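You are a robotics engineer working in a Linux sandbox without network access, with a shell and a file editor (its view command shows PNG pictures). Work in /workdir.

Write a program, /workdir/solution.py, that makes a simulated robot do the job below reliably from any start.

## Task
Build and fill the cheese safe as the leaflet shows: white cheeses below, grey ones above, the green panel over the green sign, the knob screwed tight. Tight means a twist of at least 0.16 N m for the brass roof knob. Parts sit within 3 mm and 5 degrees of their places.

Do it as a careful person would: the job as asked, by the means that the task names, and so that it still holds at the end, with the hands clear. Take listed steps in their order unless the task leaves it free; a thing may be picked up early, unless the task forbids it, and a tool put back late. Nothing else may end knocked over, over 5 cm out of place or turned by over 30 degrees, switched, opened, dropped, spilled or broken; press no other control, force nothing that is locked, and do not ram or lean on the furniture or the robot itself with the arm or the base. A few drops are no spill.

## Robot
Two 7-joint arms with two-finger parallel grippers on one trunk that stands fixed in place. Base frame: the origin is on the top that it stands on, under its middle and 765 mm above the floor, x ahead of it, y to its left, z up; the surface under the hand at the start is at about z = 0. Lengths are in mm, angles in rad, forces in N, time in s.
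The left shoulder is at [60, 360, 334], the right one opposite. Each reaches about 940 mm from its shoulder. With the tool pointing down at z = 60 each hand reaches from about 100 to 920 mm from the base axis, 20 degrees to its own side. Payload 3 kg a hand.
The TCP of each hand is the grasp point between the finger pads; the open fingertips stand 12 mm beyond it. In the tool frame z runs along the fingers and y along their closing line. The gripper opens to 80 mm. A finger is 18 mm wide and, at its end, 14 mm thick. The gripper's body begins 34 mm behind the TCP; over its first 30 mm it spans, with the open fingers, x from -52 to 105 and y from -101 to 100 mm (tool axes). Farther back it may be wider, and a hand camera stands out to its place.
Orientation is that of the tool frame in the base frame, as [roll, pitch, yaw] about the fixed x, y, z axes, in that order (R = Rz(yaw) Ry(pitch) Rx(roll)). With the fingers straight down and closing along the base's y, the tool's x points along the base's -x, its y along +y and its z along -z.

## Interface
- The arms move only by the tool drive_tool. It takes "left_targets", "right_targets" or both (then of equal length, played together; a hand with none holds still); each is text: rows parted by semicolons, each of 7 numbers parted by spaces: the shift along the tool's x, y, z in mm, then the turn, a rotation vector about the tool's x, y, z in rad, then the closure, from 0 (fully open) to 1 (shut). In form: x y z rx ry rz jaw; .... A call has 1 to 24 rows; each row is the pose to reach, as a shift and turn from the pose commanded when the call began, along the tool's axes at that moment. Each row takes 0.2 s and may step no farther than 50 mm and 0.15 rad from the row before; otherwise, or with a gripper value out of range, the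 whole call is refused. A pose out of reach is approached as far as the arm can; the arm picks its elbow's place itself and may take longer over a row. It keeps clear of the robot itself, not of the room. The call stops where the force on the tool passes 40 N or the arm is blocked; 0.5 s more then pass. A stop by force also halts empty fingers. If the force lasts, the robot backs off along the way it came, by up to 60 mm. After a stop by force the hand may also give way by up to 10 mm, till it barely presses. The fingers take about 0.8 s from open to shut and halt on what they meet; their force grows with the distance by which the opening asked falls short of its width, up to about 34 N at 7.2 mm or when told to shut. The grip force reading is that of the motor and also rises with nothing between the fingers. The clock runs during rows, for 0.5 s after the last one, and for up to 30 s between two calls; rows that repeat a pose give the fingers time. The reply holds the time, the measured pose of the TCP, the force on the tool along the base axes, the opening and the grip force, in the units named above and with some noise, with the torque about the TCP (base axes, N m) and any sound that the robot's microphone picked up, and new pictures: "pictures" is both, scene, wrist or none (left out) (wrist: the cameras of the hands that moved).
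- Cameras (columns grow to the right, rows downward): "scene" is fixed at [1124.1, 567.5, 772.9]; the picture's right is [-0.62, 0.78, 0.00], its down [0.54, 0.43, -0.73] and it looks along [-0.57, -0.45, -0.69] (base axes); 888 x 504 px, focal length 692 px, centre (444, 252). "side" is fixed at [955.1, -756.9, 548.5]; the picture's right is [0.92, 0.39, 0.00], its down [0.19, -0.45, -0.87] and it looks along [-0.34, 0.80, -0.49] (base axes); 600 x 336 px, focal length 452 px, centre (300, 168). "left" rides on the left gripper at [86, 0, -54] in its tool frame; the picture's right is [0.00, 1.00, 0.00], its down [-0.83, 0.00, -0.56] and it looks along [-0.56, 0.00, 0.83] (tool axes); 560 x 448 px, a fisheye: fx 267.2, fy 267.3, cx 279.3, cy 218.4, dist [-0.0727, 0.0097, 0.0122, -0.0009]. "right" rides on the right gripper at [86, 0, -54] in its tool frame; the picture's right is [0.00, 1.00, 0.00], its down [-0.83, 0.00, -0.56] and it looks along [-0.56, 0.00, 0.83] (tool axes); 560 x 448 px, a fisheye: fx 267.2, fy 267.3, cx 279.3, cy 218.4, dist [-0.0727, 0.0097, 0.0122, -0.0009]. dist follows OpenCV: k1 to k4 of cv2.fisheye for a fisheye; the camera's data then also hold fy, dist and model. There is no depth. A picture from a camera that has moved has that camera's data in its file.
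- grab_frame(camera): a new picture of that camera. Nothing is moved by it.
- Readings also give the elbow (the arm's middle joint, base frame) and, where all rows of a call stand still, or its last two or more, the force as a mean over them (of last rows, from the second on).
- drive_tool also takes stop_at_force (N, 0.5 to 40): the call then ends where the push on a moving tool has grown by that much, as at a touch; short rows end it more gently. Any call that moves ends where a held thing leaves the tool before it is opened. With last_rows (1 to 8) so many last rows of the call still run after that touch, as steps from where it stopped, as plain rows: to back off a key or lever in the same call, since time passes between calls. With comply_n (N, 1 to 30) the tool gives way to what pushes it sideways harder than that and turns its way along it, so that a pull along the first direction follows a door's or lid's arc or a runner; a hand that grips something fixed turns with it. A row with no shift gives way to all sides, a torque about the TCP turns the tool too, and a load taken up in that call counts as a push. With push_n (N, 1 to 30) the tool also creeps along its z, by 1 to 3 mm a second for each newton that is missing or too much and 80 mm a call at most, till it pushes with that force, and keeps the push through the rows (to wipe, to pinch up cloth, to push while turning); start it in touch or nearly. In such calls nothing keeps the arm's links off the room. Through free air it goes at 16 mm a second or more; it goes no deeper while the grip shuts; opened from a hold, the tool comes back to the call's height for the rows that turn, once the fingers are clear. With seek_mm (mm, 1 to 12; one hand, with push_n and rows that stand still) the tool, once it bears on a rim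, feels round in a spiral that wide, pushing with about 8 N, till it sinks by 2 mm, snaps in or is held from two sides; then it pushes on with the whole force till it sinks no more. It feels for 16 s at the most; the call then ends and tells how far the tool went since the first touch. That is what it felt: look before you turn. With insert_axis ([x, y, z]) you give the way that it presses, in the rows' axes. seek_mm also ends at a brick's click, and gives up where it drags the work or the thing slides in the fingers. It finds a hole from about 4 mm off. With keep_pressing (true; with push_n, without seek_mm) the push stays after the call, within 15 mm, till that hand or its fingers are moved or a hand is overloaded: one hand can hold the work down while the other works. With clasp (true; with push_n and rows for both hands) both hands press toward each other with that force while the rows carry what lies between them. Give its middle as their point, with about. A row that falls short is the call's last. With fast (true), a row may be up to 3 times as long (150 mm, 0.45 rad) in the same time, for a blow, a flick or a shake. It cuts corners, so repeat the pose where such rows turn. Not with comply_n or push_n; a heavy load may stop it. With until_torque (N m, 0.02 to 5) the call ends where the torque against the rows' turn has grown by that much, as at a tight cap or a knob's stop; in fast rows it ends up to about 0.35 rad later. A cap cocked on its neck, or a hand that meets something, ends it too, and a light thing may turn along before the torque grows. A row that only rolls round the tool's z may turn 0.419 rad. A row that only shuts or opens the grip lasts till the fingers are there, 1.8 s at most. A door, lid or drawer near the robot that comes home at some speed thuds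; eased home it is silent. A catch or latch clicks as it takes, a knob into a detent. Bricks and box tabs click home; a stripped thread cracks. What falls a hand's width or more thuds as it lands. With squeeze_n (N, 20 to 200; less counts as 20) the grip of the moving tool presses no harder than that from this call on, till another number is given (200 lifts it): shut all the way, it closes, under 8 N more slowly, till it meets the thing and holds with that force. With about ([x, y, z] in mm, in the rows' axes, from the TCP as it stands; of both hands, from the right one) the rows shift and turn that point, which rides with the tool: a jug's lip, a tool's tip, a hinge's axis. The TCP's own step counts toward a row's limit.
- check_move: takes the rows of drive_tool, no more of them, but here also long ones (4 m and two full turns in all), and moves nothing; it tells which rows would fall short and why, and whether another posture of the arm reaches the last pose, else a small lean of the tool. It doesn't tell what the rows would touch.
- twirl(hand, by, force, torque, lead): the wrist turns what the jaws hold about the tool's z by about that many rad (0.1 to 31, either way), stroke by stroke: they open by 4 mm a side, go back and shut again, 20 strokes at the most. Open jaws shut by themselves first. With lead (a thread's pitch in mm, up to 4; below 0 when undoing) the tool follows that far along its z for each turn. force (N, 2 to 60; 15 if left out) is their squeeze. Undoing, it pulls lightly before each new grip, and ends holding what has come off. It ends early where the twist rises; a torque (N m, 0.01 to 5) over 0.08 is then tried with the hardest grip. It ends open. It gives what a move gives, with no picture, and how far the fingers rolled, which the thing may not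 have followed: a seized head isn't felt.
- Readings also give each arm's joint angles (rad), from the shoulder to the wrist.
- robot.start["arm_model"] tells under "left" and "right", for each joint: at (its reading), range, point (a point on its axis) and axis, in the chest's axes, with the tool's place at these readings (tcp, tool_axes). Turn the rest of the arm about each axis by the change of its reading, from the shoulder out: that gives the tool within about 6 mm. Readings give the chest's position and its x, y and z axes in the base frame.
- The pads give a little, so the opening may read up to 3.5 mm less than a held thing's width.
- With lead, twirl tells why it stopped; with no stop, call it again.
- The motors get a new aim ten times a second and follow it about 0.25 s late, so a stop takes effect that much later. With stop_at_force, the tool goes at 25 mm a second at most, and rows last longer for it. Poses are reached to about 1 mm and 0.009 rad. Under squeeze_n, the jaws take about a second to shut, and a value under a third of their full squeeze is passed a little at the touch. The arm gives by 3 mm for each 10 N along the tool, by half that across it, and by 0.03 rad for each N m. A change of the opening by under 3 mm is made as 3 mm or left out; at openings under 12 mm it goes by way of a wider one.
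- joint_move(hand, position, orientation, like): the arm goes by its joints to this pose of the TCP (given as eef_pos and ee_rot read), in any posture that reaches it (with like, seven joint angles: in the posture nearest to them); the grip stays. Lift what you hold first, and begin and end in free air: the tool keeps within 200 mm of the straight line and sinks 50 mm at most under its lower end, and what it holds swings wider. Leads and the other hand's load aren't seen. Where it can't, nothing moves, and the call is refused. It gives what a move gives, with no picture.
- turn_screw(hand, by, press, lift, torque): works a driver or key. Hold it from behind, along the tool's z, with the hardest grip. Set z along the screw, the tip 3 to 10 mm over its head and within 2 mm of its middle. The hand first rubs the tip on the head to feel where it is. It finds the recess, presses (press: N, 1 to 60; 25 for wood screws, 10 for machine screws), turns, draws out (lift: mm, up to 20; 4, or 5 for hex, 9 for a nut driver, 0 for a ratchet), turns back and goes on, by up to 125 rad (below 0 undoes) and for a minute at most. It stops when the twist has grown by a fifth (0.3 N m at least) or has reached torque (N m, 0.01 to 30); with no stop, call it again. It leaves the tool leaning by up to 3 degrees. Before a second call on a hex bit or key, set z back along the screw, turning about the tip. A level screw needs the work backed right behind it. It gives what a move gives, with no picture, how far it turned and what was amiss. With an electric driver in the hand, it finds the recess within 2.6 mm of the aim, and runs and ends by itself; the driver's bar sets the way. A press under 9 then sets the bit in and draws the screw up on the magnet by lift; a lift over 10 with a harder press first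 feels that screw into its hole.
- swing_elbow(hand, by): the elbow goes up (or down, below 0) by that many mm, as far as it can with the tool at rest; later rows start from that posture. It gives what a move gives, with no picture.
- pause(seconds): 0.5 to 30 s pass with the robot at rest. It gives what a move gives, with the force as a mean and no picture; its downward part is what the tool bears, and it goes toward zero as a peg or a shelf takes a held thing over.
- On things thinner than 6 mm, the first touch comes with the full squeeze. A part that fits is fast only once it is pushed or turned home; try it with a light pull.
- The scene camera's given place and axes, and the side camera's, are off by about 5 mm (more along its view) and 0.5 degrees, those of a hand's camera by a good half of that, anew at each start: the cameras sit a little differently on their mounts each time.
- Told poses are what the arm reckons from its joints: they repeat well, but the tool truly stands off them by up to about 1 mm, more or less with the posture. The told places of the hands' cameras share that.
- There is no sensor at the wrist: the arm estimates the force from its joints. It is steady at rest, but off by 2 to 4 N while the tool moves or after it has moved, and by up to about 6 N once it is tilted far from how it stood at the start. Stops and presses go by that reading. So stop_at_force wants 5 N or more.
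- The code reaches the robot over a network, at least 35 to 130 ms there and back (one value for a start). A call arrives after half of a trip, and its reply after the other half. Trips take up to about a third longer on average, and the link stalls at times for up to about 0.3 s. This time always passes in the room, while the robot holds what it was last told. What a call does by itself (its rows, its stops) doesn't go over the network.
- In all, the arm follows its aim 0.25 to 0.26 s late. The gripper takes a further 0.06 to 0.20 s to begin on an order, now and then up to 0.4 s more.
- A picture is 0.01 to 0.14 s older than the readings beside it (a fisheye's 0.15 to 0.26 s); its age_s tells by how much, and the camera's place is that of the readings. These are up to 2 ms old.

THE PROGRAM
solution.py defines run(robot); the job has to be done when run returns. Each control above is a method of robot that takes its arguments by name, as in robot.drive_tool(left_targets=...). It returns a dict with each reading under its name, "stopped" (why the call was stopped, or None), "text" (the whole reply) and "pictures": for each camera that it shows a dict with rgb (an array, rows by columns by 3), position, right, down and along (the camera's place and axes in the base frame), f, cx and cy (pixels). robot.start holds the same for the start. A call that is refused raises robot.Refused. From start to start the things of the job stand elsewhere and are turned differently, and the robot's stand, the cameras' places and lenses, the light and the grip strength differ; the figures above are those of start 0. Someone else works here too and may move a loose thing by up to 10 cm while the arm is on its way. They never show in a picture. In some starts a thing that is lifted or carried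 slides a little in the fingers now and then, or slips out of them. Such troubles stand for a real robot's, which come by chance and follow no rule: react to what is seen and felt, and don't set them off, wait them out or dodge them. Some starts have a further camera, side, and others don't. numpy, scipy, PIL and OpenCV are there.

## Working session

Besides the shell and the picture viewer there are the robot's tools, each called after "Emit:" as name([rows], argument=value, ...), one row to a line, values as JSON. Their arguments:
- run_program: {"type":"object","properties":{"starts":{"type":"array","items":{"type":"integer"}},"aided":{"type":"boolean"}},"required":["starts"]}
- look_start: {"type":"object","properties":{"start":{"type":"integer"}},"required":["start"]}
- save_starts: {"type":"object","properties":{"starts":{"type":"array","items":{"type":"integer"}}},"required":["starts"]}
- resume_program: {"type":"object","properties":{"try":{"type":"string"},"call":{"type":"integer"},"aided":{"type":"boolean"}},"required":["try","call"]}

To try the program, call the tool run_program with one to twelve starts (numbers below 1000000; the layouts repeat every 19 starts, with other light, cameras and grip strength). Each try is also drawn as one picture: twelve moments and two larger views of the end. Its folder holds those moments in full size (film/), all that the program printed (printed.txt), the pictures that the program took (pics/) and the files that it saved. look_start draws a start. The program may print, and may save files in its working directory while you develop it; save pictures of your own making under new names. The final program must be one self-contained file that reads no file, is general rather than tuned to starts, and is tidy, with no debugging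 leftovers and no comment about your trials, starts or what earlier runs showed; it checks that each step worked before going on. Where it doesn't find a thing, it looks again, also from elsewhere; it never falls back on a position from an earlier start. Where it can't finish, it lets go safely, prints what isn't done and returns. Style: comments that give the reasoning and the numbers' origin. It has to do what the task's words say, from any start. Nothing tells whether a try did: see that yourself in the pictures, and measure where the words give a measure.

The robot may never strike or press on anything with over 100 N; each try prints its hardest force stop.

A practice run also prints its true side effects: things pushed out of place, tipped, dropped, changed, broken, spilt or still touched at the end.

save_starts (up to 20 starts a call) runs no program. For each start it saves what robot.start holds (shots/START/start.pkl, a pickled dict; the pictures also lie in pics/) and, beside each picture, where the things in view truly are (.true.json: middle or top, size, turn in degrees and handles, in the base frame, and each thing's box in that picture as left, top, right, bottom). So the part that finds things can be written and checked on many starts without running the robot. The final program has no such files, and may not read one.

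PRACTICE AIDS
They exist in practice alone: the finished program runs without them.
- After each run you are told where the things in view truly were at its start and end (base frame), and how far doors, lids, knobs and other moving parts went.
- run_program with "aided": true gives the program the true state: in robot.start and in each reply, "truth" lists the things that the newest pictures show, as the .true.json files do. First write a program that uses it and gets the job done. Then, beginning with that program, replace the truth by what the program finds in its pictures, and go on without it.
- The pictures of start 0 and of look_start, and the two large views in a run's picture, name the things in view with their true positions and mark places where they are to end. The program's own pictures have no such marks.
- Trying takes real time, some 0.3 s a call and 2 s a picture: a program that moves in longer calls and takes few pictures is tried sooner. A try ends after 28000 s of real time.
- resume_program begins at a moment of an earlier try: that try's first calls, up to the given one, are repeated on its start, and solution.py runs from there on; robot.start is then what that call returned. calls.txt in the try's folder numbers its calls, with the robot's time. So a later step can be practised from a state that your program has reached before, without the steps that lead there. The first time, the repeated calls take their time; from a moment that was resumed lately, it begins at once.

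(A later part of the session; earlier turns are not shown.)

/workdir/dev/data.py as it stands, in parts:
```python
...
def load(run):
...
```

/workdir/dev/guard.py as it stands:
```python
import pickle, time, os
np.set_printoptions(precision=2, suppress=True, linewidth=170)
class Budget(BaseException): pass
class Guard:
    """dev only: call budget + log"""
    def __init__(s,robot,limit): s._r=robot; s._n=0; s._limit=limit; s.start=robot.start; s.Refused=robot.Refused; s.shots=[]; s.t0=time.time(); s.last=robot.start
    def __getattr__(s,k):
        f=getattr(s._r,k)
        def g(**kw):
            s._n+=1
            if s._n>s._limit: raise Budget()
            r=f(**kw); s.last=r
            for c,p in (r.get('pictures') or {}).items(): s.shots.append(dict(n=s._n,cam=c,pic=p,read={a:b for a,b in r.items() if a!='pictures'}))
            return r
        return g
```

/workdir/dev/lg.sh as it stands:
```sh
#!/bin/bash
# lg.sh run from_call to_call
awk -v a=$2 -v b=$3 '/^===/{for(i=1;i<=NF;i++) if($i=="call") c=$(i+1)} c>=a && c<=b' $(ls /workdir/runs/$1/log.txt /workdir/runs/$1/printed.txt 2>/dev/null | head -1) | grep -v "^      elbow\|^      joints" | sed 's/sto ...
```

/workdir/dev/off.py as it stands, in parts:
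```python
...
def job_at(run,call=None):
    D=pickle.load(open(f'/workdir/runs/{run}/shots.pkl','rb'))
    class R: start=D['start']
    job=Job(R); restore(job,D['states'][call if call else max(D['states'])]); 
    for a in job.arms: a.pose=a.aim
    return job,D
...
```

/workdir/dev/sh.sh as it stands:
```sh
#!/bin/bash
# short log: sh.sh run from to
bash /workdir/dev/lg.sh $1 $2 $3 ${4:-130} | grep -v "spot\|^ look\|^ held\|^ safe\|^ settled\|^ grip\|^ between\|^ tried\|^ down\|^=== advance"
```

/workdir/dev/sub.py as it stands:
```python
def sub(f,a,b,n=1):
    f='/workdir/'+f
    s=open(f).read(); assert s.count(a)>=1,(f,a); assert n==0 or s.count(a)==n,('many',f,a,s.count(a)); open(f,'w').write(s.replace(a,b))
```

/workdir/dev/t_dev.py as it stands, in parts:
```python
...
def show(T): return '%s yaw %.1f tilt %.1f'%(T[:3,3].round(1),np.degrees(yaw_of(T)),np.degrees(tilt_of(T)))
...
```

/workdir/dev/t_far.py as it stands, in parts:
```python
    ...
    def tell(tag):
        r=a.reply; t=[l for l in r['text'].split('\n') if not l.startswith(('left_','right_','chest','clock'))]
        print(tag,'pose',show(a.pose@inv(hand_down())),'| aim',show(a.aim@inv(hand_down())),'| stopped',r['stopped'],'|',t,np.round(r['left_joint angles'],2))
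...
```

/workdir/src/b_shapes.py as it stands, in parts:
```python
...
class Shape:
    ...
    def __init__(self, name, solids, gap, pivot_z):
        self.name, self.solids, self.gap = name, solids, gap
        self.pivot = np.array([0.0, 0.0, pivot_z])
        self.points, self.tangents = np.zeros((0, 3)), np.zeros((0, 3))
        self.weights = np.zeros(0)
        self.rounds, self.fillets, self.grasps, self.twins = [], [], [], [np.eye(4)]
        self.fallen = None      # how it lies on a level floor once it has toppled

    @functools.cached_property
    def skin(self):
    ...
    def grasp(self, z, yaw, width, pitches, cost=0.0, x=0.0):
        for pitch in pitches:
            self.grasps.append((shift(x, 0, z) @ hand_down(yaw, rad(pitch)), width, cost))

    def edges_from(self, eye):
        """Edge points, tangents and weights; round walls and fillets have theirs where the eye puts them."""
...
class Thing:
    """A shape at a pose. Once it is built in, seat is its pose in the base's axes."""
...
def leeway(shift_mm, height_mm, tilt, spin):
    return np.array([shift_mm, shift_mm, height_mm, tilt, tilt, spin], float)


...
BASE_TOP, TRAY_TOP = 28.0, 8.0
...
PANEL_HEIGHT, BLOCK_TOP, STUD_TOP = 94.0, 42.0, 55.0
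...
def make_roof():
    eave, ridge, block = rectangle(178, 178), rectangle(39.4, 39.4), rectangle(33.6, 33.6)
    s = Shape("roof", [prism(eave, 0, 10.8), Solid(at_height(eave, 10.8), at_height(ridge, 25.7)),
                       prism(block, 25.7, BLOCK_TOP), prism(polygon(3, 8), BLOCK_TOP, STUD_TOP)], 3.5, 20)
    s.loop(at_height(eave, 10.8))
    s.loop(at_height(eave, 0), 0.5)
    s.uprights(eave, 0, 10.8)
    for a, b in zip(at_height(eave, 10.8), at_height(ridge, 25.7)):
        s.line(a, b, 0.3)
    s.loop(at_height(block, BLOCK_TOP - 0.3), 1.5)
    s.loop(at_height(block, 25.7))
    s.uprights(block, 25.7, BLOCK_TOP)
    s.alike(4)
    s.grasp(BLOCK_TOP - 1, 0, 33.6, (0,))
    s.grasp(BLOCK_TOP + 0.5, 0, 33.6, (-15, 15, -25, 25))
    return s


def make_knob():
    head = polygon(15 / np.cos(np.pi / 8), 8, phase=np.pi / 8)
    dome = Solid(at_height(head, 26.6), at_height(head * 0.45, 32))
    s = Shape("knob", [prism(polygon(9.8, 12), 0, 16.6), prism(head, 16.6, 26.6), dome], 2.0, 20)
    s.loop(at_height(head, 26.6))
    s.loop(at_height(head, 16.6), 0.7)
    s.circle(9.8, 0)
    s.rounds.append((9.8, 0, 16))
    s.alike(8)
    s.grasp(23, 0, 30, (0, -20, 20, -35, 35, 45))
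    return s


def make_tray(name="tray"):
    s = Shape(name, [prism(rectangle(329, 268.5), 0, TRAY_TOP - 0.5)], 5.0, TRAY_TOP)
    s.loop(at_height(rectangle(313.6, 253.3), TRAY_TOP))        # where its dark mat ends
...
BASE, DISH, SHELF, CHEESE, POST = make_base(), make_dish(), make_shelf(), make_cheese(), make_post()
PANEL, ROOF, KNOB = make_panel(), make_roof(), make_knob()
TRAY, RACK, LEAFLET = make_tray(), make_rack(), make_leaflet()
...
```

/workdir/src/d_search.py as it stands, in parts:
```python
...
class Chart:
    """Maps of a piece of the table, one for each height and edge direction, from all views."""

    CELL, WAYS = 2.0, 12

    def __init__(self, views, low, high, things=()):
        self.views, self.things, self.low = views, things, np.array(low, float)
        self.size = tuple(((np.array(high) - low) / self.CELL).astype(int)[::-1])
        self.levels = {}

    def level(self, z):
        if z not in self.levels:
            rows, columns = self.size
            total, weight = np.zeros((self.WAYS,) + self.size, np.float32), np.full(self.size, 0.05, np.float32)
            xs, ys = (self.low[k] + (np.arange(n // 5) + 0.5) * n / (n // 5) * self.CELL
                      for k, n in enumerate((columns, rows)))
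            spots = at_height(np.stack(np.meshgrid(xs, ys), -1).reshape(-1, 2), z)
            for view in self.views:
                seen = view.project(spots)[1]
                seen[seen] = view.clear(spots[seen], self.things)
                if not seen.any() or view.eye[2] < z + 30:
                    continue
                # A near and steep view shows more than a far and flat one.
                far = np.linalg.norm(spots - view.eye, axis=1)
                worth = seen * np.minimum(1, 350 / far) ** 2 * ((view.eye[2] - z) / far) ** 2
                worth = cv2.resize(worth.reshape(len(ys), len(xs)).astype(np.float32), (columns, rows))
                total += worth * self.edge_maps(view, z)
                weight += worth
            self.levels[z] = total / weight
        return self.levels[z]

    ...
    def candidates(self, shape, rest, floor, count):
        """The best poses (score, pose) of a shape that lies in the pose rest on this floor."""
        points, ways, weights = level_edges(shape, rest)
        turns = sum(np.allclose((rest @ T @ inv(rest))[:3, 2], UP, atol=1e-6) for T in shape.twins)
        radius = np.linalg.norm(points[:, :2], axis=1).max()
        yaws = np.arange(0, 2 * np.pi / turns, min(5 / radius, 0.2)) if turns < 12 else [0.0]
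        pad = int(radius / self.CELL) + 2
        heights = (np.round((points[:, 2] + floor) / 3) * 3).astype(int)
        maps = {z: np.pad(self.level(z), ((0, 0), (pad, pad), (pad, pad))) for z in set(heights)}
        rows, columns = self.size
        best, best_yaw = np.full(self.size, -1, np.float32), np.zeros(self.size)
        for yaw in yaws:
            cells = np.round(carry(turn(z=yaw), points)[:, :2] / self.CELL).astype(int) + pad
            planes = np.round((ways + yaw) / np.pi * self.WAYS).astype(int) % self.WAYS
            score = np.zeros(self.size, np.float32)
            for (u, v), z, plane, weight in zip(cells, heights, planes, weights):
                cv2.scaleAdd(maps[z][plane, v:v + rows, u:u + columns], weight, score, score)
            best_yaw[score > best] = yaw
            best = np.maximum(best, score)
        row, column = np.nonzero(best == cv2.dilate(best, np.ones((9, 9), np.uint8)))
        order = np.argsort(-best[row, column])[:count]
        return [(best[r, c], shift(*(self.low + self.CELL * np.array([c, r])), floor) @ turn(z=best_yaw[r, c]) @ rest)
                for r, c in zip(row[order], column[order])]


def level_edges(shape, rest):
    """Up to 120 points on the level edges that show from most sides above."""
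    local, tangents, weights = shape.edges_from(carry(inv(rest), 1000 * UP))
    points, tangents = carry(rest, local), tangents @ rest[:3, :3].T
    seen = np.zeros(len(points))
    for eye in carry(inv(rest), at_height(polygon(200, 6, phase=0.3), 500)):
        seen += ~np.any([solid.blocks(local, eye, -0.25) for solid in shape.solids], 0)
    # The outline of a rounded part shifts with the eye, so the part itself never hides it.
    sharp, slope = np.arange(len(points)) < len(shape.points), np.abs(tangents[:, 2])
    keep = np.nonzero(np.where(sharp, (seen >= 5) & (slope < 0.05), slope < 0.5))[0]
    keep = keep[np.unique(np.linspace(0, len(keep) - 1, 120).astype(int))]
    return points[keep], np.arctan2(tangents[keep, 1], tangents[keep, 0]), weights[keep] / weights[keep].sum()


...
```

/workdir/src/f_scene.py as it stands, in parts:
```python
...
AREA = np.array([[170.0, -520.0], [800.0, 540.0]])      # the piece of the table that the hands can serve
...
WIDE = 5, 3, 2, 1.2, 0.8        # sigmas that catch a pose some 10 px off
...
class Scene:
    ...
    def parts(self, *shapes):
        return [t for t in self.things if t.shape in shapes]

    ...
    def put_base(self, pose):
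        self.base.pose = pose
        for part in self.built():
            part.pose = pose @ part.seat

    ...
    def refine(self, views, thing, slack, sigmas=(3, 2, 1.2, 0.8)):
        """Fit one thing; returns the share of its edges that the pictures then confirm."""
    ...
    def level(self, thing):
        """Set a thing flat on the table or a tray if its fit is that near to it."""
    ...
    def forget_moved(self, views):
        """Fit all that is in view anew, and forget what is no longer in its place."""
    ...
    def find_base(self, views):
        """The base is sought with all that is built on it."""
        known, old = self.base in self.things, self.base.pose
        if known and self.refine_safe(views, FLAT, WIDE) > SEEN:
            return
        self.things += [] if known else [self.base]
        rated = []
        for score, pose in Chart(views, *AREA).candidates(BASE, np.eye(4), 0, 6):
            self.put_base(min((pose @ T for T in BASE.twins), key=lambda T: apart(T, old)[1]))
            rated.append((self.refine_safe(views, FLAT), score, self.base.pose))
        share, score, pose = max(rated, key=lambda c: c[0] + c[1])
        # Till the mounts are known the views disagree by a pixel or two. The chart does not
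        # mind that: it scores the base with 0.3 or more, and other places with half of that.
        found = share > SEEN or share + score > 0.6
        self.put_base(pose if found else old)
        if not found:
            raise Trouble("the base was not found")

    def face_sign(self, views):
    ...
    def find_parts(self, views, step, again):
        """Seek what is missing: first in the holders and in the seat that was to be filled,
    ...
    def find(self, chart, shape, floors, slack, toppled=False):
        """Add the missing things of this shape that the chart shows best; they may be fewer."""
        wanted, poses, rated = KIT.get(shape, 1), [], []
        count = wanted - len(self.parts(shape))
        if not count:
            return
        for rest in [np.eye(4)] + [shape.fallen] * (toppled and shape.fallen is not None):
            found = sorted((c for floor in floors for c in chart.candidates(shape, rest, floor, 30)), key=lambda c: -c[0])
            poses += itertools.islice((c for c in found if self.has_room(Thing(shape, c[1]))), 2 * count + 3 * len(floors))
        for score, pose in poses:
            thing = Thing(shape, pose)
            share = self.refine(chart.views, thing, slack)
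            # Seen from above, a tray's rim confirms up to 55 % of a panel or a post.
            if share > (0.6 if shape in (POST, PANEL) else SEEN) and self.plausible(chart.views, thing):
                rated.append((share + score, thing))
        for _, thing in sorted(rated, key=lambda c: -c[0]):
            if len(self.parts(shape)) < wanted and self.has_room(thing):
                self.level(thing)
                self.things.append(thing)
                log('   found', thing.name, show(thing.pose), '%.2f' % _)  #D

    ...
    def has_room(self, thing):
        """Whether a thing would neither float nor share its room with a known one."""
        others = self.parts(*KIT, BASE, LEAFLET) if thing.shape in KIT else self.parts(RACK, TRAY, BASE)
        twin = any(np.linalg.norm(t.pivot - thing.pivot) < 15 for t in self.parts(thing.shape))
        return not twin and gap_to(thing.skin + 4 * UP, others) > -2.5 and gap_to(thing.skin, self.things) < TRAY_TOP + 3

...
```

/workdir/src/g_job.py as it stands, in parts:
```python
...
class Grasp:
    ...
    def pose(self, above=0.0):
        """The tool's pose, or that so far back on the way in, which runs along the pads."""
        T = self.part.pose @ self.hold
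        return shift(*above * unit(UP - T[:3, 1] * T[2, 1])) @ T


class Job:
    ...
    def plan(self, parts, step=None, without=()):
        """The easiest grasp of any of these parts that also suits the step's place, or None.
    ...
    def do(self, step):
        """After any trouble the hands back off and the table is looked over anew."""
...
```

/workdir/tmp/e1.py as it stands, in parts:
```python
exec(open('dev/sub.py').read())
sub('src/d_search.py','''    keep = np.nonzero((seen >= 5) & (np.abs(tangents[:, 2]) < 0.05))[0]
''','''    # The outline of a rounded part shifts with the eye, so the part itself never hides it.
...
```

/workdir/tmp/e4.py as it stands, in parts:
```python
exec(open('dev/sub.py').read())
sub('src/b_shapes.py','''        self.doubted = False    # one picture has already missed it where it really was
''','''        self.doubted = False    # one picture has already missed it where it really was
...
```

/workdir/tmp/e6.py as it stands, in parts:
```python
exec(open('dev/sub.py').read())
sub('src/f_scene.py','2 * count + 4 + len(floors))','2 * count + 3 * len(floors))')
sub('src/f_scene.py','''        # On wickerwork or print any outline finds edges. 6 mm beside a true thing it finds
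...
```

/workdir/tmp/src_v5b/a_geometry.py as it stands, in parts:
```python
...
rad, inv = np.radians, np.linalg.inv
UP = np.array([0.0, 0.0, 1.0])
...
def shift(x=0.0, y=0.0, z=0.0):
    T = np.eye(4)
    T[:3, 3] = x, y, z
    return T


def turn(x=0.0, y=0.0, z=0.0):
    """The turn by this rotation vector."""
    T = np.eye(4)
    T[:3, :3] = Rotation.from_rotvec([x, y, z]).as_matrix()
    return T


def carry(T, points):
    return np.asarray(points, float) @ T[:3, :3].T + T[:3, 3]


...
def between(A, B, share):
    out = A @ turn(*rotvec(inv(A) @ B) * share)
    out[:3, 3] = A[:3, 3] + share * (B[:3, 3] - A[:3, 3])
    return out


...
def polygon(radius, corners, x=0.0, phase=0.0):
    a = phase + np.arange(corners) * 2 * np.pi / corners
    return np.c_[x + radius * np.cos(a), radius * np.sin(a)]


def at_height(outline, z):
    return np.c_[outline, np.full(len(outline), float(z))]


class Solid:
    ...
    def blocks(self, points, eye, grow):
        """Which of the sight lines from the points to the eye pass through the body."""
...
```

Emit:
resume_program(try="034_start88", call=319)

```text
start 88: the program ran to its end; ended at 1336 s after 214 calls; force stops 0; side effects: none; picture: runs/045_start88/film.png
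truly, at the start (base frame, mm): cheese safe base middle [506.0, 34.0, 14.0], turned 75.0 degrees; goat cheese dish middle [685.0, -214.0, 26.0], turned 173.0 degrees; cheese safe shelf middle [653.0, -337.0, 48.0], turned 89.0 degrees; white goat cheese middle [684.0, 245.0, 19.0], turned 89.0 degrees; white goat cheese middle [524.0, 248.0, 19.0], turned 89.0 degrees; ash goat cheese middle [604.0, 246.0, 19.0], turned 89.0 degrees; ash goat cheese middle [490.0, 418.0, 19.0], turned 87.0 degrees; grooved corner post middle [685.0, 304.0, 66.0], turned 89.0 degrees; grooved corner post middle [605.0, 306.0, 66.0], turned 89.0 degrees; grooved corner post middle [525.0, 308.0, 66.0], turned 89.0 degrees; grooved corner post middle [445.0, 310.0, 66.0], turned 89.0 degrees; plain gauze panel middle [447.0, 413.0, 55.0], turned 89.0 degrees; plain gauze panel middle [527.0, 412.0, 55.0], turned 89.0 degrees; plain gauze panel middle [687.0, 408.0, 55.0], turned 89.0 degrees; green gauze panel middle [607.0, 410.0, 55.0], turned 89.0 degrees; cheese safe roof middle [411.0, -320.0, 34.0], turned 143.0 degrees
truly, at the end (base frame, mm): cheese safe base middle [506.0, 34.0, 14.0], turned 75.0 degrees; goat cheese dish middle [505.0, 34.0, 41.0], turned -105.0 degrees; cheese safe shelf middle [505.0, 35.0, 63.0], turned 75.0 degrees; white goat cheese middle [498.0, 5.0, 42.0], turned 44.0 degrees; white goat cheese middle [513.0, 63.0, 42.0], turned -106.0 degrees; ash goat cheese middle [498.0, 6.0, 85.0], turned 74.0 degrees; ash goat cheese middle [513.0, 64.0, 85.0], turned -18.0 degrees; grooved corner post middle [456.0, 121.0, 66.0], turned 75.0 degrees; grooved corner post middle [556.0, -50.0, 66.0], turned 75.0 degrees; grooved corner post middle [592.0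, 86.0, 66.0], turned 75.0 degrees; grooved corner post middle [420.0, -14.0, 66.0], turned 75.0 degrees; plain gauze panel middle [523.0, 103.0, 75.0], turned -15.0 degrees; plain gauze panel middle [488.0, -31.0, 75.0], turned -15.0 degrees; plain gauze panel middle [438.0, 54.0, 76.0], turned 75.0 degrees; green gauze panel middle [573.0, 18.0, 76.0], turned 75.0 degrees; cheese safe roof middle [460.0, -136.0, 91.0], turned 146.0 degrees
done 14/16 real 698 calls 533 ['DROPPED@331', 'DROPPED@357', 'the roof is not where it was@391', 'the roof is not where it was@440', 'no roof is in sight@487', 'no roof is in sight@533']
```

```bash
cd /workdir && bash dev/sh.sh 045_start88 1 400 | head -70
```

```text
plan roof for seat right [412. -318.6 7.5] yaw 52.9 tilt 2.9 hand .9] yaw 52.7 tilt 12.7 open 49.6 cost 1.5
DROP roof [471.5 -259. 80.1] yaw 52.9 tilt 3.2 room 40
roof: DROPPED
=== take_stock call 331 t 748 real 19
 found roof [472. -258.2 8.] yaw 52.9 tilt 0.0 1.36
plan roof for seat right [472. -258.2 8.] yaw 52.9 tilt 0.0 hand .5] yaw 52.9 tilt 15.0 open 49.6 cost 1.7
DROP roof [463.3 -125.2 145.4] yaw 52.8 tilt 0.2 room 22
roof: DROPPED
=== take_stock call 357 t 816 real 90
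 found roof [499.4 386. -2.7] yaw -1.2 tilt 0.7 0.74
plan roof for seat left [499.4 386. -2.7] yaw -1.2 tilt 0.7 hand .8] yaw -1.1 tilt 15.4 open 49.6 cost 1.8
roof: the roof is not where it was
=== take_stock call 391 t 916 real 210
 gone: roof [509.6 386.3 -2.6] yaw -1.6 tilt 1.0
 found roof [633.7 382.9 0.] yaw 88.5 tilt 0.0 0.69
```

View /workdir/runs/045_start88/film.png

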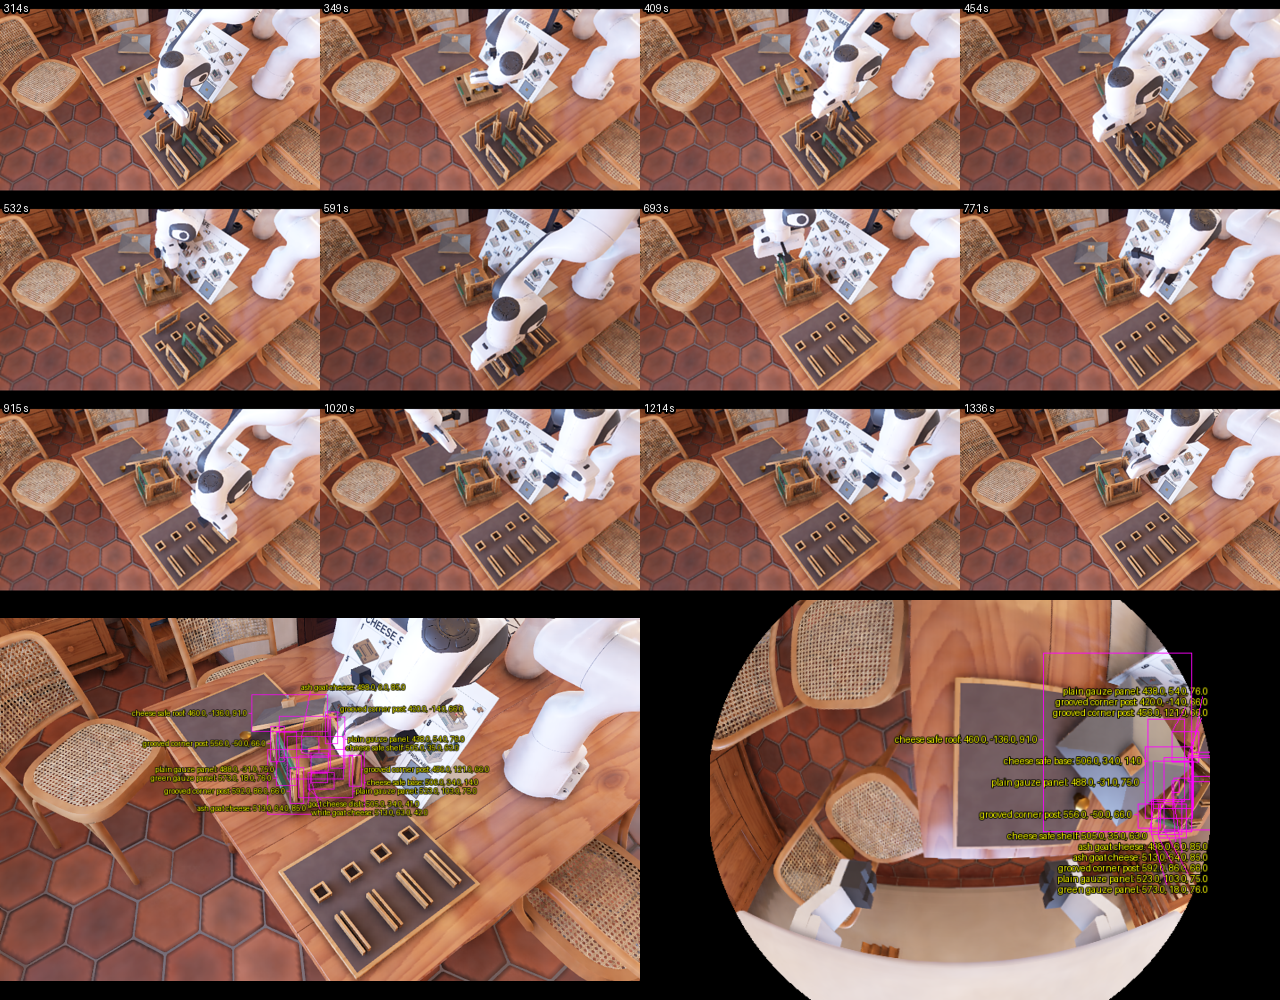

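```bash
cd /workdir && cat dev/off.py; ls -t dev | head -20
```

```text
exec(open('/workdir/dev/data.py').read())
_show=show
exec(open('/workdir/dev/guard.py').read()); exec(open('/workdir/dev/t_dev.py').read())
def job_at(run,call=None):
    D=pickle.load(open(f'/workdir/runs/{run}/shots.pkl','rb'))
    class R: start=D['start']
    job=Job(R); restore(job,D['states'][call if call else max(D['states'])]); 
    for a in job.arms: a.pose=a.aim
    return job,D
def layout(n):
    """a Job with the true things of layout n"""
    st=pickle.load(open(f'/workdir/shots/{n}/start.pkl','rb'))
    class R: start=st
    job=Job(R); T={}
    for f in glob.glob(f'/workdir/shots/{n}/pics/*.true.json'):
        for t in json.load(open(f))['things']: T[(t['name'],tuple(t['centre']))]=t
    for (name,c),t in T.items():
        k=name.split()[-1]; sh=SHAPES[k]; th=Thing(sh,shift(*c)@turn(z=rad(t['yaw']))@shift(z=-t['size'][2]/2))
        if k=='cheese': th.name='white cheese' if 'white' in name else 'grey cheese'
        if k=='panel': th.name='green panel' if 'green' in name else 'plain panel'
        job.scene.things.append(th)
    sc=job.scene; sc.base=sc.parts(BASE)[0]
    P=sc.parts(POST); m=np.mean([p.pose[:3,3] for p in P],0)
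    rack=Thing(RACK,shift(m[0],m[1],0)@turn(z=yaw_of(sc.parts(PANEL)[0].pose)-np.pi/2)@shift(y=40)); sc.things+=[rack,Thing(TRAY,shift(m[0]-14,rack.pose[1,3]-607)@turn(z=-0.02))]
    L=pickle.load(open('/workdir/tmp/leaf.pkl','rb')); l,k=L.get(n,(shift(355,55),L[4][1]))
    sc.things+=[Thing(LEAFLET,l),Thing(KNOB,k)]
    return job
_C={}
def shot(run,n):
    """view n of a run (with the mounts of that time) and the things as they were believed before it was used"""
    if run not in _C: _C[run]=load(run)
    V,_,D=_C[run]; s=[s for s in D['shots'] if s['n']==n][0]
    return [v for v in V if v.n==n][0],things_of(s['state'])
def crop(v,box,scale=4):
    x0,y0,x1,y1=box; return cv2.resize(v.rgb[y0:y1,x0:x1,::-1].astype(np.uint8),None,fx=scale,fy=scale,interpolation=cv2.INTER_CUBIC)
def measure(groups,build,par,freepar,sig=(2.5,1.5,1,.8,.8),parsd=3):
    """groups: list of (views, pose, leeway, other things). Joint fit of dims and poses."""
    par=dict(par); th=[Thing(build(par),g[1].copy()) for g in groups]; m=len(freepar)
    n=m+6*len(th); stiff=1/np.concatenate([np.full(m,parsd*1.)]+[g[2] for g in groups])**2; moved=np.zeros(n)
    for sigma in sig:
      for it in range(3):
        sh=build(par); N=np.diag(stiff); b=-stiff*moved; alt=[]
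        for k in freepar:
            for e in (1e-3,-1e-3):
                s2=build({**par,k:par[k]+e})
                if len(s2.points)==len(sh.points): break
            alt.append((s2,e))
        for gi,(t,g) in enumerate(zip(th,groups)):
            t.shape=sh
            for v in g[0]:
                tr=Trace(v,t,[t]+list(g[3]),np.ceil(2.5*sigma+2))
                if not len(tr.local): continue
                way,tot,P,uv=tr.pull(sigma); G=tr.gradient(P,uv)
                eye=carry(inv(t.pose),v.eye); allp=sh.edges_from(eye)[0]
                idx=np.argmin(np.linalg.norm(tr.local[:,None]-allp[None],axis=2),1); J=np.zeros((len(way),n))
                for k,(s2,e) in enumerate(alt):
                    a2=s2.edges_from(eye)[0]
                    if len(a2)==len(allp): J[:,k]=(((a2-allp)[idx]/e)@t.pose[:3,:3].T*G).sum(1)
                o=m+6*gi; R=t.pose[:3,:3]; J[:,o:o+6]=np.c_[G@R,np.cross(P-t.pose[:3,3],G)@R]
                w=tr.weight*tot/(tot+.15)/max(sigma,1)**2
                N+=J.T@(J*w[:,None]); b+=J.T@(way*w)
        s=np.linalg.solve(N,b); moved+=s
        for k,nm in enumerate(freepar): par[nm]+=s[k]
        for gi,t in enumerate(th): q=s[m+6*gi:m+6*gi+6]; t.pose=t.pose@shift(*q[:3])@turn(*q[3:])
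    sd=np.sqrt(np.diag(np.linalg.inv(N)))[:m]
    print({k:'%.2f+-%.2f'%(par[k],e) for k,e in zip(freepar,sd)})
    for t,g in zip(th,groups): t.shape=build(par); print('   ',show(t.pose),'%.2f'%support(g[0],t,[t]+list(g[3]))[0])
    return par,th
def flat(T,z): return shift(T[0,3],T[1,3],z)@turn(z=yaw_of(T))
def fk(start,name,q):
    m=start['arm_model'][name]; M=np.eye(4); P=[]; A=[]
    for p,a,d in zip(m['point'],m['axis'],np.array(q)-m['at']):
        P.append(carry(M,p)+[0,0,334]); A.append(M[:3,:3]@a); M=M@shift(*p)@turn(*unit(a)*d)@shift(*-np.array(p))
    return np.array(P),np.array(A)
def swivel(sh,e,w):
    n=unit(w-sh); up=unit(UP-n*n[2]); d=unit((e-sh)-n*((e-sh)@n)); return np.degrees(np.arctan2(np.cross(up,d)@n,up@d))
t_dev.py
sh.sh
build.py
lg.sh
helpers.py
t_far.py
held.py
allplans.py
data.py
off.py
t_knob.py
t_reach.py
sub.py
t_survey.py
guard.py
e4.py
dims.py
e3.py
e2.py
vis.py
```

```bash
cd /workdir && cat dev/data.py dev/mont.py; cat > tmp/t1.py <<'E'
exec(open('/workdir/dev/off.py').read())
import time
run='045_start88'; V,_,D=load(run)
job,_=job_at(run,357); sc=job.scene
views=[v for v in V if 357<v.n<=385]; print([(v.n,v.name) for v in views])
E
python tmp/t1.py
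```

```text
import sys,glob,pickle,time,json,os
sys.path.insert(0,'/workdir/dev')
for f in sorted(glob.glob('/workdir/src/*.py')): exec(compile(open(f).read(),f,'exec'),globals())
from mont import mont
np.set_printoptions(precision=2, suppress=True, linewidth=170)
def toolpose(r,h):
    T=shift(*r[h+'_eef_pos']); T[:3,:3]=Rotation.from_euler('xyz',r[h+'_ee_rot']).as_matrix(); return T
def load(run):
    D=pickle.load(open(f'/workdir/runs/{run}/shots.pkl','rb')); st=D['start']
    mount={h:inv(toolpose(st,h))@camera_pose(st['pictures'][h]) for h in('left','right')}
    if 'mounts' in D: mount=D['mounts']
    V=[]
    for s in D['shots']:
        h=s['cam']
        if h not in mount: continue
        T=toolpose(s['read'],h); v=View(s['pic'],h,T@mount[h]); v.tool=T; v.n=s['n']
        v.blockers=[(HAND[:2],T)]+[(FINGER,T@F) for F in finger_poses(s['read'][h+'_opening'])]
        V.append(v)
    n=int(run.split('start')[1].split('_')[0])%19
    p=f'/workdir/shots/{n}/pics/000_scene.true.json'
    truth=json.load(open(p))['things'] if os.path.exists(p) else []
    return V,truth,D
def overlay(v,fitted,things=None,scale=3,crop=True,pad=12):
    im=cv2.resize(v.rgb[...,::-1].astype(np.uint8),None,fx=scale,fy=scale,interpolation=cv2.INTER_CUBIC); U=[]
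    for t in fitted:
        tr=Trace(v,t,list(things or [])+[x for x in fitted if x not in (things or [])],4)
        if not len(tr.local): continue
        w=tr.pull(0.9)[1]; U.append(tr.uv)
        for uv,k in zip(tr.uv,w):
            cv2.circle(im,tuple(np.round(((uv+.5)*scale-.5)*16).astype(int)),16,(0,255,0) if k>.3 else (255,0,255),-1,cv2.LINE_AA,4)
    if crop and U:
        U=np.vstack(U); a=np.maximum(U.min(0)-pad,0).astype(int)*scale; b=(U.max(0)+pad).astype(int)*scale
        im=im[a[1]:b[1],a[0]:b[0]]
    return im
def fitsize(im,w=560,h=480):
    k=min(w/im.shape[1],h/im.shape[0]); return cv2.resize(im,None,fx=k,fy=k,interpolation=cv2.INTER_AREA if k<1 else cv2.INTER_CUBIC)
def show(T): return '%s yaw %.1f tilt %.1f'%(T[:3,3],np.degrees(yaw_of(T)),np.degrees(tilt_of(T)))
SURVEYS=['007_start19','007_start20']+[f'008_start{k}' for k in range(21,30)]
SHAPES={s.name:s for s in (BASE,DISH,SHELF,CHEESE,POST,PANEL,ROOF,KNOB,RACK,TRAY,LEAFLET)}
def things_of(st):
    T=[]
    for sh,name,pose,seat in st['things']:
        t=Thing(SHAPES[sh],pose.copy()); t.name=name; t.seat=seat; T.append(t)
    return T
def near(T,shape,v): 
    return min([t for t in T if t.shape is shape],key=lambda t:np.linalg.norm(t.pivot-v.tool[:3,3]))
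import sys, cv2, numpy as np
def mont(ims,cols,scale=1,out='/workdir/tmp/m.png',labels=None):
    ims=[cv2.imread(i) if isinstance(i,str) else i for i in ims]
    ims=[cv2.resize(i,None,fx=scale,fy=scale,interpolation=cv2.INTER_CUBIC if scale>=1 else cv2.INTER_AREA) for i in ims]
    H=max(i.shape[0] for i in ims); W=max(i.shape[1] for i in ims)
    rows=(len(ims)+cols-1)//cols
    g=np.zeros((rows*H,cols*W,3),np.uint8)
    for k,i in enumerate(ims):
        if i.ndim==2: i=cv2.cvtColor(i,cv2.COLOR_GRAY2BGR)
        g[k//cols*H:k//cols*H+i.shape[0],k%cols*W:k%cols*W+i.shape[1]]=i
        if labels: cv2.putText(g,str(labels[k]),(k%cols*W+4,k//cols*H+16),0,.55,(0,255,0),2)
    cv2.imwrite(out,g)
if __name__=='__main__':
    import os
    fs=sys.argv[3:]
    mont(fs,int(sys.argv[1]),float(sys.argv[2]),labels=[os.path.basename(f)[:-4] for f in fs])
[(360, 'right'), (362, 'right'), (364, 'right'), (366, 'right'), (369, 'left'), (371, 'left'), (373, 'left'), (376, 'right'), (378, 'right'), (380, 'right'), (382, 'right'), (385, 'left')]
```

```bash
cd /workdir && cat > tmp/t1.py <<'E'
exec(open('/workdir/dev/off.py').read())
import time
run='045_start88'; V,_,D=load(run)
job,_=job_at(run,357); sc=job.scene
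views=[v for v in V if 357<v.n<=373]
def level_edges(shape, rest):
    local, tangents, weights = shape.edges_from(carry(inv(rest), 1000 * UP))
    points, tangents = carry(rest, local), tangents @ rest[:3, :3].T
    seen = np.zeros(len(points))
    for eye in carry(inv(rest), at_height(polygon(200, 6, phase=0.3), 500)):
        seen += ~np.any([solid.blocks(local, eye, -0.25) for solid in shape.solids], 0)
    sharp, slope = np.arange(len(points)) < len(shape.points), np.abs(tangents[:, 2])
    keep = np.nonzero(np.where(sharp, (seen >= 5) & (slope < 0.7), slope < 0.5))[0]
    keep = keep[np.unique(np.linspace(0, len(keep) - 1, 120).astype(int))]
    return points[keep], np.arctan2(tangents[keep, 1], tangents[keep, 0]), weights[keep] / weights[keep].sum()
chart=Chart(views,AREA[0]-80,AREA[1]+80,sc.parts(LEAFLET))
for tilt in (15,25,35,45):
  for spin in (0,22,45,68):
    t0=time.time()
    rest=turn(y=rad(tilt))@turn(z=rad(spin)); rest=shift(z=-carry(rest,ROOF.skin)[:,2].min())@rest
    c=chart.candidates(ROOF,rest,4,30); c=[x for x in c if np.linalg.norm(x[1][:2,3]-[460,-130])<60][:1]+c[:1]
    out=[]
    for s,p in c:
        th=Thing(ROOF,p); sh=sc.refine(views,th,leeway(5,5,0.15,0.1),WIDE); out.append('%.2f %.2f %s'%(s,sh,show(th.pose)))
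    print(tilt,spin,out,'%.0fs'%(time.time()-t0))
E
python tmp/t1.py
```

```text
15 0 ['0.21 0.45 [679.8 376.9  14.4] yaw -3.4 tilt 13.1'] 7s
15 22 ['0.22 0.35 [518.6 380.   31.7] yaw 91.5 tilt 15.3'] 3s
15 45 ['0.24 0.36 [518.5 379.7  31.9] yaw 91.9 tilt 15.7'] 2s
15 68 ['0.23 0.39 [617.4 376.8  34.1] yaw 175.8 tilt 15.2'] 2s
25 0 ['0.19 0.30 [522.7 389.4  40.3] yaw 91.5 tilt 27.4'] 2s
25 22 ['0.16 0.77 [ 463.2 -123.1   68. ] yaw -37.3 tilt 30.1', '0.18 0.31 [523.  380.8  52.1] yaw 94.8 tilt 25.2'] 4s
25 45 ['0.19 0.77 [ 463.2 -123.1   68. ] yaw -37.3 tilt 30.1', '0.19 0.77 [ 463.2 -123.1   68. ] yaw -37.3 tilt 30.1'] 3s
25 68 ['0.20 0.77 [ 463.2 -123.1   68. ] yaw -37.3 tilt 30.1', '0.20 0.77 [ 463.2 -123.1   68. ] yaw -37.3 tilt 30.1'] 3s
35 0 ['0.21 0.32 [617.  378.6  51.9] yaw 179.8 tilt 33.3'] 2s
35 22 ['0.16 0.77 [ 463.3 -123.1   68. ] yaw -127.3 tilt 30.1', '0.17 0.33 [606.7 379.1  61.6] yaw 177.2 tilt 31.3'] 4s
35 45 ['0.21 0.77 [ 463.2 -123.1   68. ] yaw -37.3 tilt 30.1', '0.21 0.77 [ 463.2 -123.1   68. ] yaw -37.3 tilt 30.1'] 3s
35 68 ['0.28 0.77 [ 463.2 -123.1   68. ] yaw -37.3 tilt 30.1', '0.28 0.77 [ 463.2 -123.1   68. ] yaw -37.3 tilt 30.1'] 2s
45 0 ['0.24 0.29 [654.1 357.   65.8] yaw -2.1 tilt 43.9'] 1s
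45 22 ['0.18 0.27 [600.6 321.8  89.7] yaw 179.3 tilt 43.1'] 3s
45 45 ['0.18 0.45 [ 661.1 -464.    88.4] yaw -71.7 tilt 46.0'] 3s
45 68 ['0.18 0.25 [461.4 356.   86.4] yaw 1.3 tilt 46.0'] 2s
```

```bash
cd /workdir && free -m; cat /sys/fs/cgroup/memory.max 2>/dev/null; cat >> tmp/t1.py <<'E'
import resource; print(resource.getrusage(resource.RUSAGE_SELF).ru_maxrss/1e3,len(chart.levels),chart.size)
E
sed -i 's/for tilt in (15,25,35,45)/for tilt in (20,35)/; s/for spin in (0,22,45,68)/for spin in (0,30,60)/; s/leeway(5,5,0.15,0.1),WIDE/LOOSE/' tmp/t1.py; python tmp/t1.py
```

```text
               total        used        free      shared  buff/cache   available
Mem:            3984         326        3521          13         373        3657
Swap:              0           0           0
20 0 ['0.21 0.40 [675.6 376.1  30.6] yaw -3.6 tilt 17.9'] 7s
20 30 ['0.16 0.32 [ 454.7 -125.7   53.7] yaw -32.5 tilt 19.1', '0.21 0.33 [521.7 377.6  40.6] yaw 92.7 tilt 17.7'] 3s
20 60 ['0.14 0.77 [ 463.2 -123.1   67.9] yaw -37.3 tilt 30.1', '0.21 0.36 [615.6 375.3  42.4] yaw 176.9 tilt 16.5'] 2s
35 0 ['0.21 0.32 [617.  377.1  52.9] yaw 178.8 tilt 33.6'] 3s
35 30 ['0.15 0.47 [ 460.1 -121.    69.5] yaw -38.7 tilt 33.0', '0.19 0.31 [602.4 382.   76. ] yaw -179.6 tilt 36.3'] 5s
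35 60 ['0.27 0.77 [ 463.2 -123.1   68. ] yaw -37.3 tilt 30.1', '0.27 0.77 [ 463.2 -123.1   68. ] yaw -37.3 tilt 30.1'] 3s
2316.88 48 (np.int64(610), np.int64(395))
```

```bash
cd /workdir && cp -r src tmp/src_v6 && python - <<'E'
exec(open('dev/sub.py').read())
sub('src/d_search.py','''    CELL, WAYS = 2.0, 12
''','''    CELL, WAYS = 2.0, 12
    GAIN, ZERO = 150, 105       # the maps run from -0.7 to 1; there are many, so they are kept as bytes
''')
sub('src/d_search.py','''            self.levels[z] = total / weight
''','''            self.levels[z] = np.round(total / weight * self.GAIN + self.ZERO).clip(0, 255).astype(np.uint8)
''')
sub('src/d_search.py','''        maps = {z: np.pad(self.level(z), ((0, 0), (pad, pad), (pad, pad))) for z in set(heights)}
        rows, columns = self.size
        best, best_yaw = np.full(self.size, -1, np.float32), np.zeros(self.size)
''','''        maps = {z: np.pad(self.level(z), ((0, 0), (pad, pad), (pad, pad)), constant_values=self.ZERO)
                for z in set(heights)}
        rows, columns = self.size
        best, best_yaw = np.zeros(self.size, np.float32), np.zeros(self.size)
''')
sub('src/d_search.py','''            for (u, v), z, plane, weight in zip(cells, heights, planes, weights):
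                cv2.scaleAdd(maps[z][plane, v:v + rows, u:u + columns], weight, score, score)
            best_yaw[score > best] = yaw
            best = np.maximum(best, score)
''','''            for (u, v), z, plane, share in zip(cells, heights, planes, weights / np.cumsum(weights)):
                cv2.accumulateWeighted(maps[z][plane, v:v + rows, u:u + columns], score, share)
            best_yaw[score > best] = yaw
            best = np.maximum(best, score)
        best = (best - self.ZERO) / self.GAIN
''')
sub('src/d_search.py','''    """Up to 120 points on the level edges that show from most sides above."""''','''    """Up to 120 points on edges that show from most sides above and are near enough to level."""''')
sub('src/d_search.py','(seen >= 5) & (slope < 0.05)','(seen >= 5) & (slope < 0.72)')
sub('src/d_search.py',', weights[keep] / weights[keep].sum()\n',', weights[keep]\n')
sub('src/b_shapes.py','''        self.fallen = None      # how it lies on a level floor once it has toppled
''','''        self.fallen = None      # how it lies on a level floor once it has toppled
        self.leaning = []       # how it may lean against something
''')
sub('src/b_shapes.py','''    s.grasp(BLOCK_TOP + 0.5, 0, 33.6, (-15, 15, -25, 25))
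''','''    s.grasp(BLOCK_TOP + 0.5, 0, 33.6, (-15, 15, -25, 25))
    # Dropped beside the safe, it leans on it. A fit makes up for the angles in between.
    for tilt, spin in itertools.product((22, 34, 46), (0, 30, 60)):
        rest = turn(y=rad(tilt)) @ turn(z=rad(spin))
        s.leaning.append(shift(z=-carry(rest, s.skin)[:, 2].min()) @ rest)
''')
sub('src/b_shapes.py','''    s.grasp(23, 0, 30, (0, -20, 20, -35, 35, 45))
''','''    s.grasp(23, 0, 30, (0, -20, 20, -35, 35, 45))
    # Lying on a flat of its head, it is stood up like a post.
    s.fallen = shift(z=15) @ turn(y=np.pi / 2) @ shift(*-s.pivot)
    s.grasp(23, 0, 30, (-45,), cost=5, x=-3)
    s.grasp(21.5, 0, 30, (-90,), cost=25, x=-1)
''')
sub('src/f_scene.py','''        for rest in [np.eye(4)] + [shape.fallen] * (toppled and shape.fallen is not None):
            found = sorted((c for floor in floors for c in chart.candidates(shape, rest, floor, 30)), key=lambda c: -c[0])
            poses += itertools.islice((c for c in found if self.has_room(Thing(shape, c[1]))), 2 * count + 3 * len(floors))
''','''        rests = [(np.eye(4), floors)]
        if toppled:
            rests += [(shape.fallen, floors)] * (shape.fallen is not None) + [(T, floors[:2]) for T in shape.leaning]
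        for rest, heights in rests:
            found = sorted((c for z in heights for c in chart.candidates(shape, rest, z, 30)), key=lambda c: -c[0])
            found = (c for c in found if self.has_room(Thing(shape, c[1])))
            poses += itertools.islice(found, 2 * count + 3 * len(heights))
''')
E
cat > tmp/t1.py <<'E'
exec(open('/workdir/dev/off.py').read())
import time,resource
run='045_start88'; V,_,D=load(run)
job,_=job_at(run,357); sc=job.scene
views=[v for v in V if 357<v.n<=373]; del V
t0=time.time(); sc.forget_moved(views); sc.find_parts(views,job.steps[14],True); print(time.time()-t0,resource.getrusage(resource.RUSAGE_SELF).ru_maxrss/1e3)
g=job.plan(sc.parts(ROOF),job.steps[14])
E
python tmp/t1.py
cat > dev/regress.py <<'E'
"""first surveys of earlier runs, searched anew"""
exec(open('/workdir/dev/off.py').read())
import time,io,contextlib
for run in sys.argv[1:]:
    V,_,D=load(run); n=sorted(D['states'])[1]
    job,_=job_at(run,n); sc=job.scene; old=list(sc.things)
    sc.things=sc.parts(BASE,LEAFLET); views=[v for v in V if v.n<=min(n,36)]
    t0=time.time(); buf=io.StringIO()
    with contextlib.redirect_stdout(buf): sc.find_parts(views,job.steps[0],False)
    bad=[(t.name,round(min([np.linalg.norm(t.pivot-u.pivot) for u in sc.parts(t.shape)]+[999]),1)) for t in old]
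    print(run,n,len(old),len(sc.things),[b for b in bad if b[1]>1],'%.0fs'%(time.time()-t0),flush=True)
E
(python dev/regress.py $(ls runs | grep ^032) > tmp/r1.txt 2>&1 &) ; python dev/regress.py $(ls runs | grep ^034); sleep 20; cat tmp/r1.txt
```

```text
   tried [0.26]
   found roof [ 463.2 -123.1   68. ] yaw -37.3 tilt 30.1 1.09
48.99913191795349 757.136
plan roof for seat right [ 463.2 -123.1   68. ] yaw -37.3 tilt 30.1 hand .7] yaw 55.4 tilt 12.2 open 49.6 cost 1.4
034_start54 34 20 20 [] 19s
034_start57 32 20 20 [] 124s
034_start58 33 20 20 [] 19s
034_start59 32 20 20 [] 20s
034_start60 33 20 20 [('tray', np.float64(7.8))] 19s
034_start62 33 20 20 [] 19s
034_start66 32 20 20 [] 19s
034_start70 34 20 20 [] 19s
034_start74 32 20 20 [] 18s
034_start80 34 20 20 [] 19s
034_start83 32 20 20 [('roof', np.float64(1.3))] 19s
034_start88 32 20 20 [] 19s
032_start44 32 20 20 [] 19s
```

```bash
cd /workdir && cat tmp/r1.txt; ps aux | grep regress | head -3; timeout 560 python dev/regress.py $(ls runs | grep ^032 | tail -11)
```

```text
032_start44 32 20 20 [] 19s
agent    11475  0.0  0.0   4320  2664 ?        S    05:39   0:00 grep regress
032_start45 33 20 20 [] 19s
032_start46 32 20 20 [] 19sTraceback (most recent call last):
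  File "/workdir/dev/regress.py", line 9, in <module>
    with contextlib.redirect_stdout(buf): sc.find_parts(views,job.steps[0],False)
                                          ~~~~~~~~~~~~~^^^^^^^^^^^^^^^^^^^^^^^^^^
  File "/workdir/src/f_scene.py", line 205, in find_parts
    self.find(chart, shape, floors, LOOSE, toppled=again)
    ~~~~~~~~~^^^^^^^^^^^^^^^^^^^^^^^^^^^^^^^^^^^^^^^^^^^^
  File "/workdir/src/f_scene.py", line 225, in find
    if share > (0.6 if shape in (POST, PANEL) else SEEN) and self.plausible(chart.views, thing):
                                                             ~~~~~~~~~~~~~~^^^^^^^^^^^^^^^^^^^^
  File "/workdir/src/f_scene.py", line 257, in plausible
    redness(colour(views, thing, CHEESE_FACES, others + [thing])) < redness(self.wood) - 0.15)
                                                                    ~~~~~~~^^^^^^^^^^^
  File "/workdir/src/f_scene.py", line 14, in redness
    return log_rgb[..., 0] - log_rgb[..., 2]
           ~~~~~~~^^^^^^^^
TypeError: 'NoneType' object is not subscriptable
```

```bash
cd /workdir && sed -i "s/n=sorted(D\['states'\])\[1\]/n=min(k for k,s in D['states'].items() if len(s['things'])>17)/; s/v.n<=min(n,36)/n-35<v.n<=n/" dev/regress.py && timeout 570 python dev/regress.py $(ls runs | grep ^032 | tail -9); tail -1 runs/032_start48/log.txt
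```

```text
032_start48 154 20 20 [('post', np.float64(2.6)), ('dish', np.float64(1.3))] 20s
032_start49 32 20 20 [] 20s
032_start51 33 20 20 [] 20s
032_start52 31 20 20 [] 19s
032_start53 61 20 20 [('plain panel', np.float64(1.1)), ('dish', np.float64(1.5))] 21s
032_start55 32 20 20 [] 19s
032_start56 32 20 20 [] 19s
032_start61 33 20 20 [] 19s
032_start69 32 20 20 [] 18s
done 16/16 real 1792 calls 509 ['the base was not found@16', 'the base was not found@30', 'the base was not found@46', 'the base was not found@62', 'the base was not found@76', 'the base was not found@92', 'the base was not found@108', 'the base was not found@122', 'the dish is not where it was@158']
```

```bash
cd /workdir && python - <<'E'
import json
json.dump({"steps":16,"resume":["045_start88",357],"budget":900,"echo":0,"pre":"\nstage(job,14,[('b',-55,10,165)])\nstage(job,15,[(600,-200,110),('b',-40,15,215),('b',-130,0,200)])\n"},open('tmp/cfg.json','w'))
E
python dev/build.py guard.py t_dev.py
```

```text
2016 lines
```

Emit:
resume_program(try="045_start88", call=357)

```text
start 88: the program ran to its end; ended at 1053 s after 92 calls; force stops 0; side effects: none; picture: runs/046_start88/film.png
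truly, at the start (base frame, mm): cheese safe base middle [506.0, 34.0, 14.0], turned 75.0 degrees; goat cheese dish middle [685.0, -214.0, 26.0], turned 173.0 degrees; cheese safe shelf middle [653.0, -337.0, 48.0], turned 89.0 degrees; white goat cheese middle [684.0, 245.0, 19.0], turned 89.0 degrees; white goat cheese middle [524.0, 248.0, 19.0], turned 89.0 degrees; ash goat cheese middle [604.0, 246.0, 19.0], turned 89.0 degrees; ash goat cheese middle [490.0, 418.0, 19.0], turned 87.0 degrees; grooved corner post middle [685.0, 304.0, 66.0], turned 89.0 degrees; grooved corner post middle [605.0, 306.0, 66.0], turned 89.0 degrees; grooved corner post middle [525.0, 308.0, 66.0], turned 89.0 degrees; grooved corner post middle [445.0, 310.0, 66.0], turned 89.0 degrees; plain gauze panel middle [447.0, 413.0, 55.0], turned 89.0 degrees; plain gauze panel middle [527.0, 412.0, 55.0], turned 89.0 degrees; plain gauze panel middle [687.0, 408.0, 55.0], turned 89.0 degrees; green gauze panel middle [607.0, 410.0, 55.0], turned 89.0 degrees; cheese safe roof middle [411.0, -320.0, 34.0], turned 143.0 degrees
truly, at the end (base frame, mm): cheese safe base middle [506.0, 34.0, 14.0], turned 75.0 degrees; goat cheese dish middle [505.0, 34.0, 41.0], turned -105.0 degrees; cheese safe shelf middle [505.0, 35.0, 63.0], turned 75.0 degrees; white goat cheese middle [498.0, 5.0, 42.0], turned 44.0 degrees; white goat cheese middle [513.0, 63.0, 42.0], turned -106.0 degrees; ash goat cheese middle [513.0, 64.0, 85.0], turned -18.0 degrees; grooved corner post middle [456.0, 121.0, 66.0], turned 75.0 degrees; grooved corner post middle [555.0, -51.0, 66.0], turned 76.0 degrees; grooved corner post middle [591.0, 85.0, 66.0], turned 75.0 degrees; grooved corner post middle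 [420.0, -15.0, 66.0], turned 75.0 degrees; plain gauze panel middle [523.0, 103.0, 75.0], turned -15.0 degrees; plain gauze panel middle [487.0, -33.0, 75.0], turned -15.0 degrees; plain gauze panel middle [438.0, 53.0, 75.0], turned 75.0 degrees; green gauze panel middle [573.0, 18.0, 75.0], turned 75.0 degrees; cheese safe roof middle [481.0, -14.0, 148.0], turned 142.0 degrees; brass roof knob middle [585.0, -164.0, 24.0], turned 89.0 degrees
done 14/16 real 319 calls 449 ['DROPPED@386', 'the base was not found@403', 'the base was not found@417', 'the base was not found@433', 'the base was not found@449']
```

```bash
cd /workdir && python - <<'E'
exec(open('dev/sub.py').read())
sub('src/f_scene.py','''        self.put_base(pose if found else old)
        if not found:
''','''        self.put_base(pose if found else old)
        # Under a dropped roof little of it shows; then the look before the next set-down has to tell.
        if not found and not (known and all(roof.pose[2, 3] > BASE_TOP for roof in self.parts(ROOF))):
''')
import json
json.dump({"steps":16,"resume":["046_start88",386],"budget":900,"echo":0,"pre":"\njob.do(job.steps[14])\nstage(job,15,[(600,-200,110),('b',-40,15,215),('b',-130,0,200)])\n"},open('tmp/cfg.json','w'))
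E
bash dev/sh.sh 046_start88 1 400 | head -20; python dev/build.py guard.py t_dev.py
```

```text
=== take_stock call 357 t 816 real 0
 found roof [463.2 -123. 67.9] yaw -37.4 tilt 30.0 1.09
plan roof for seat right [463.2 -123. 67.9] yaw -37.4 tilt 30.0 hand .7] yaw 55.3 tilt 12.2 open 49.6 cost 1.4
DROP roof [485.2 -3.9 148.4] yaw -37.3 tilt 29.9 room 2
roof: DROPPED
=== take_stock call 386 t 897 real 123
roof: the base was not found
2017 lines
```

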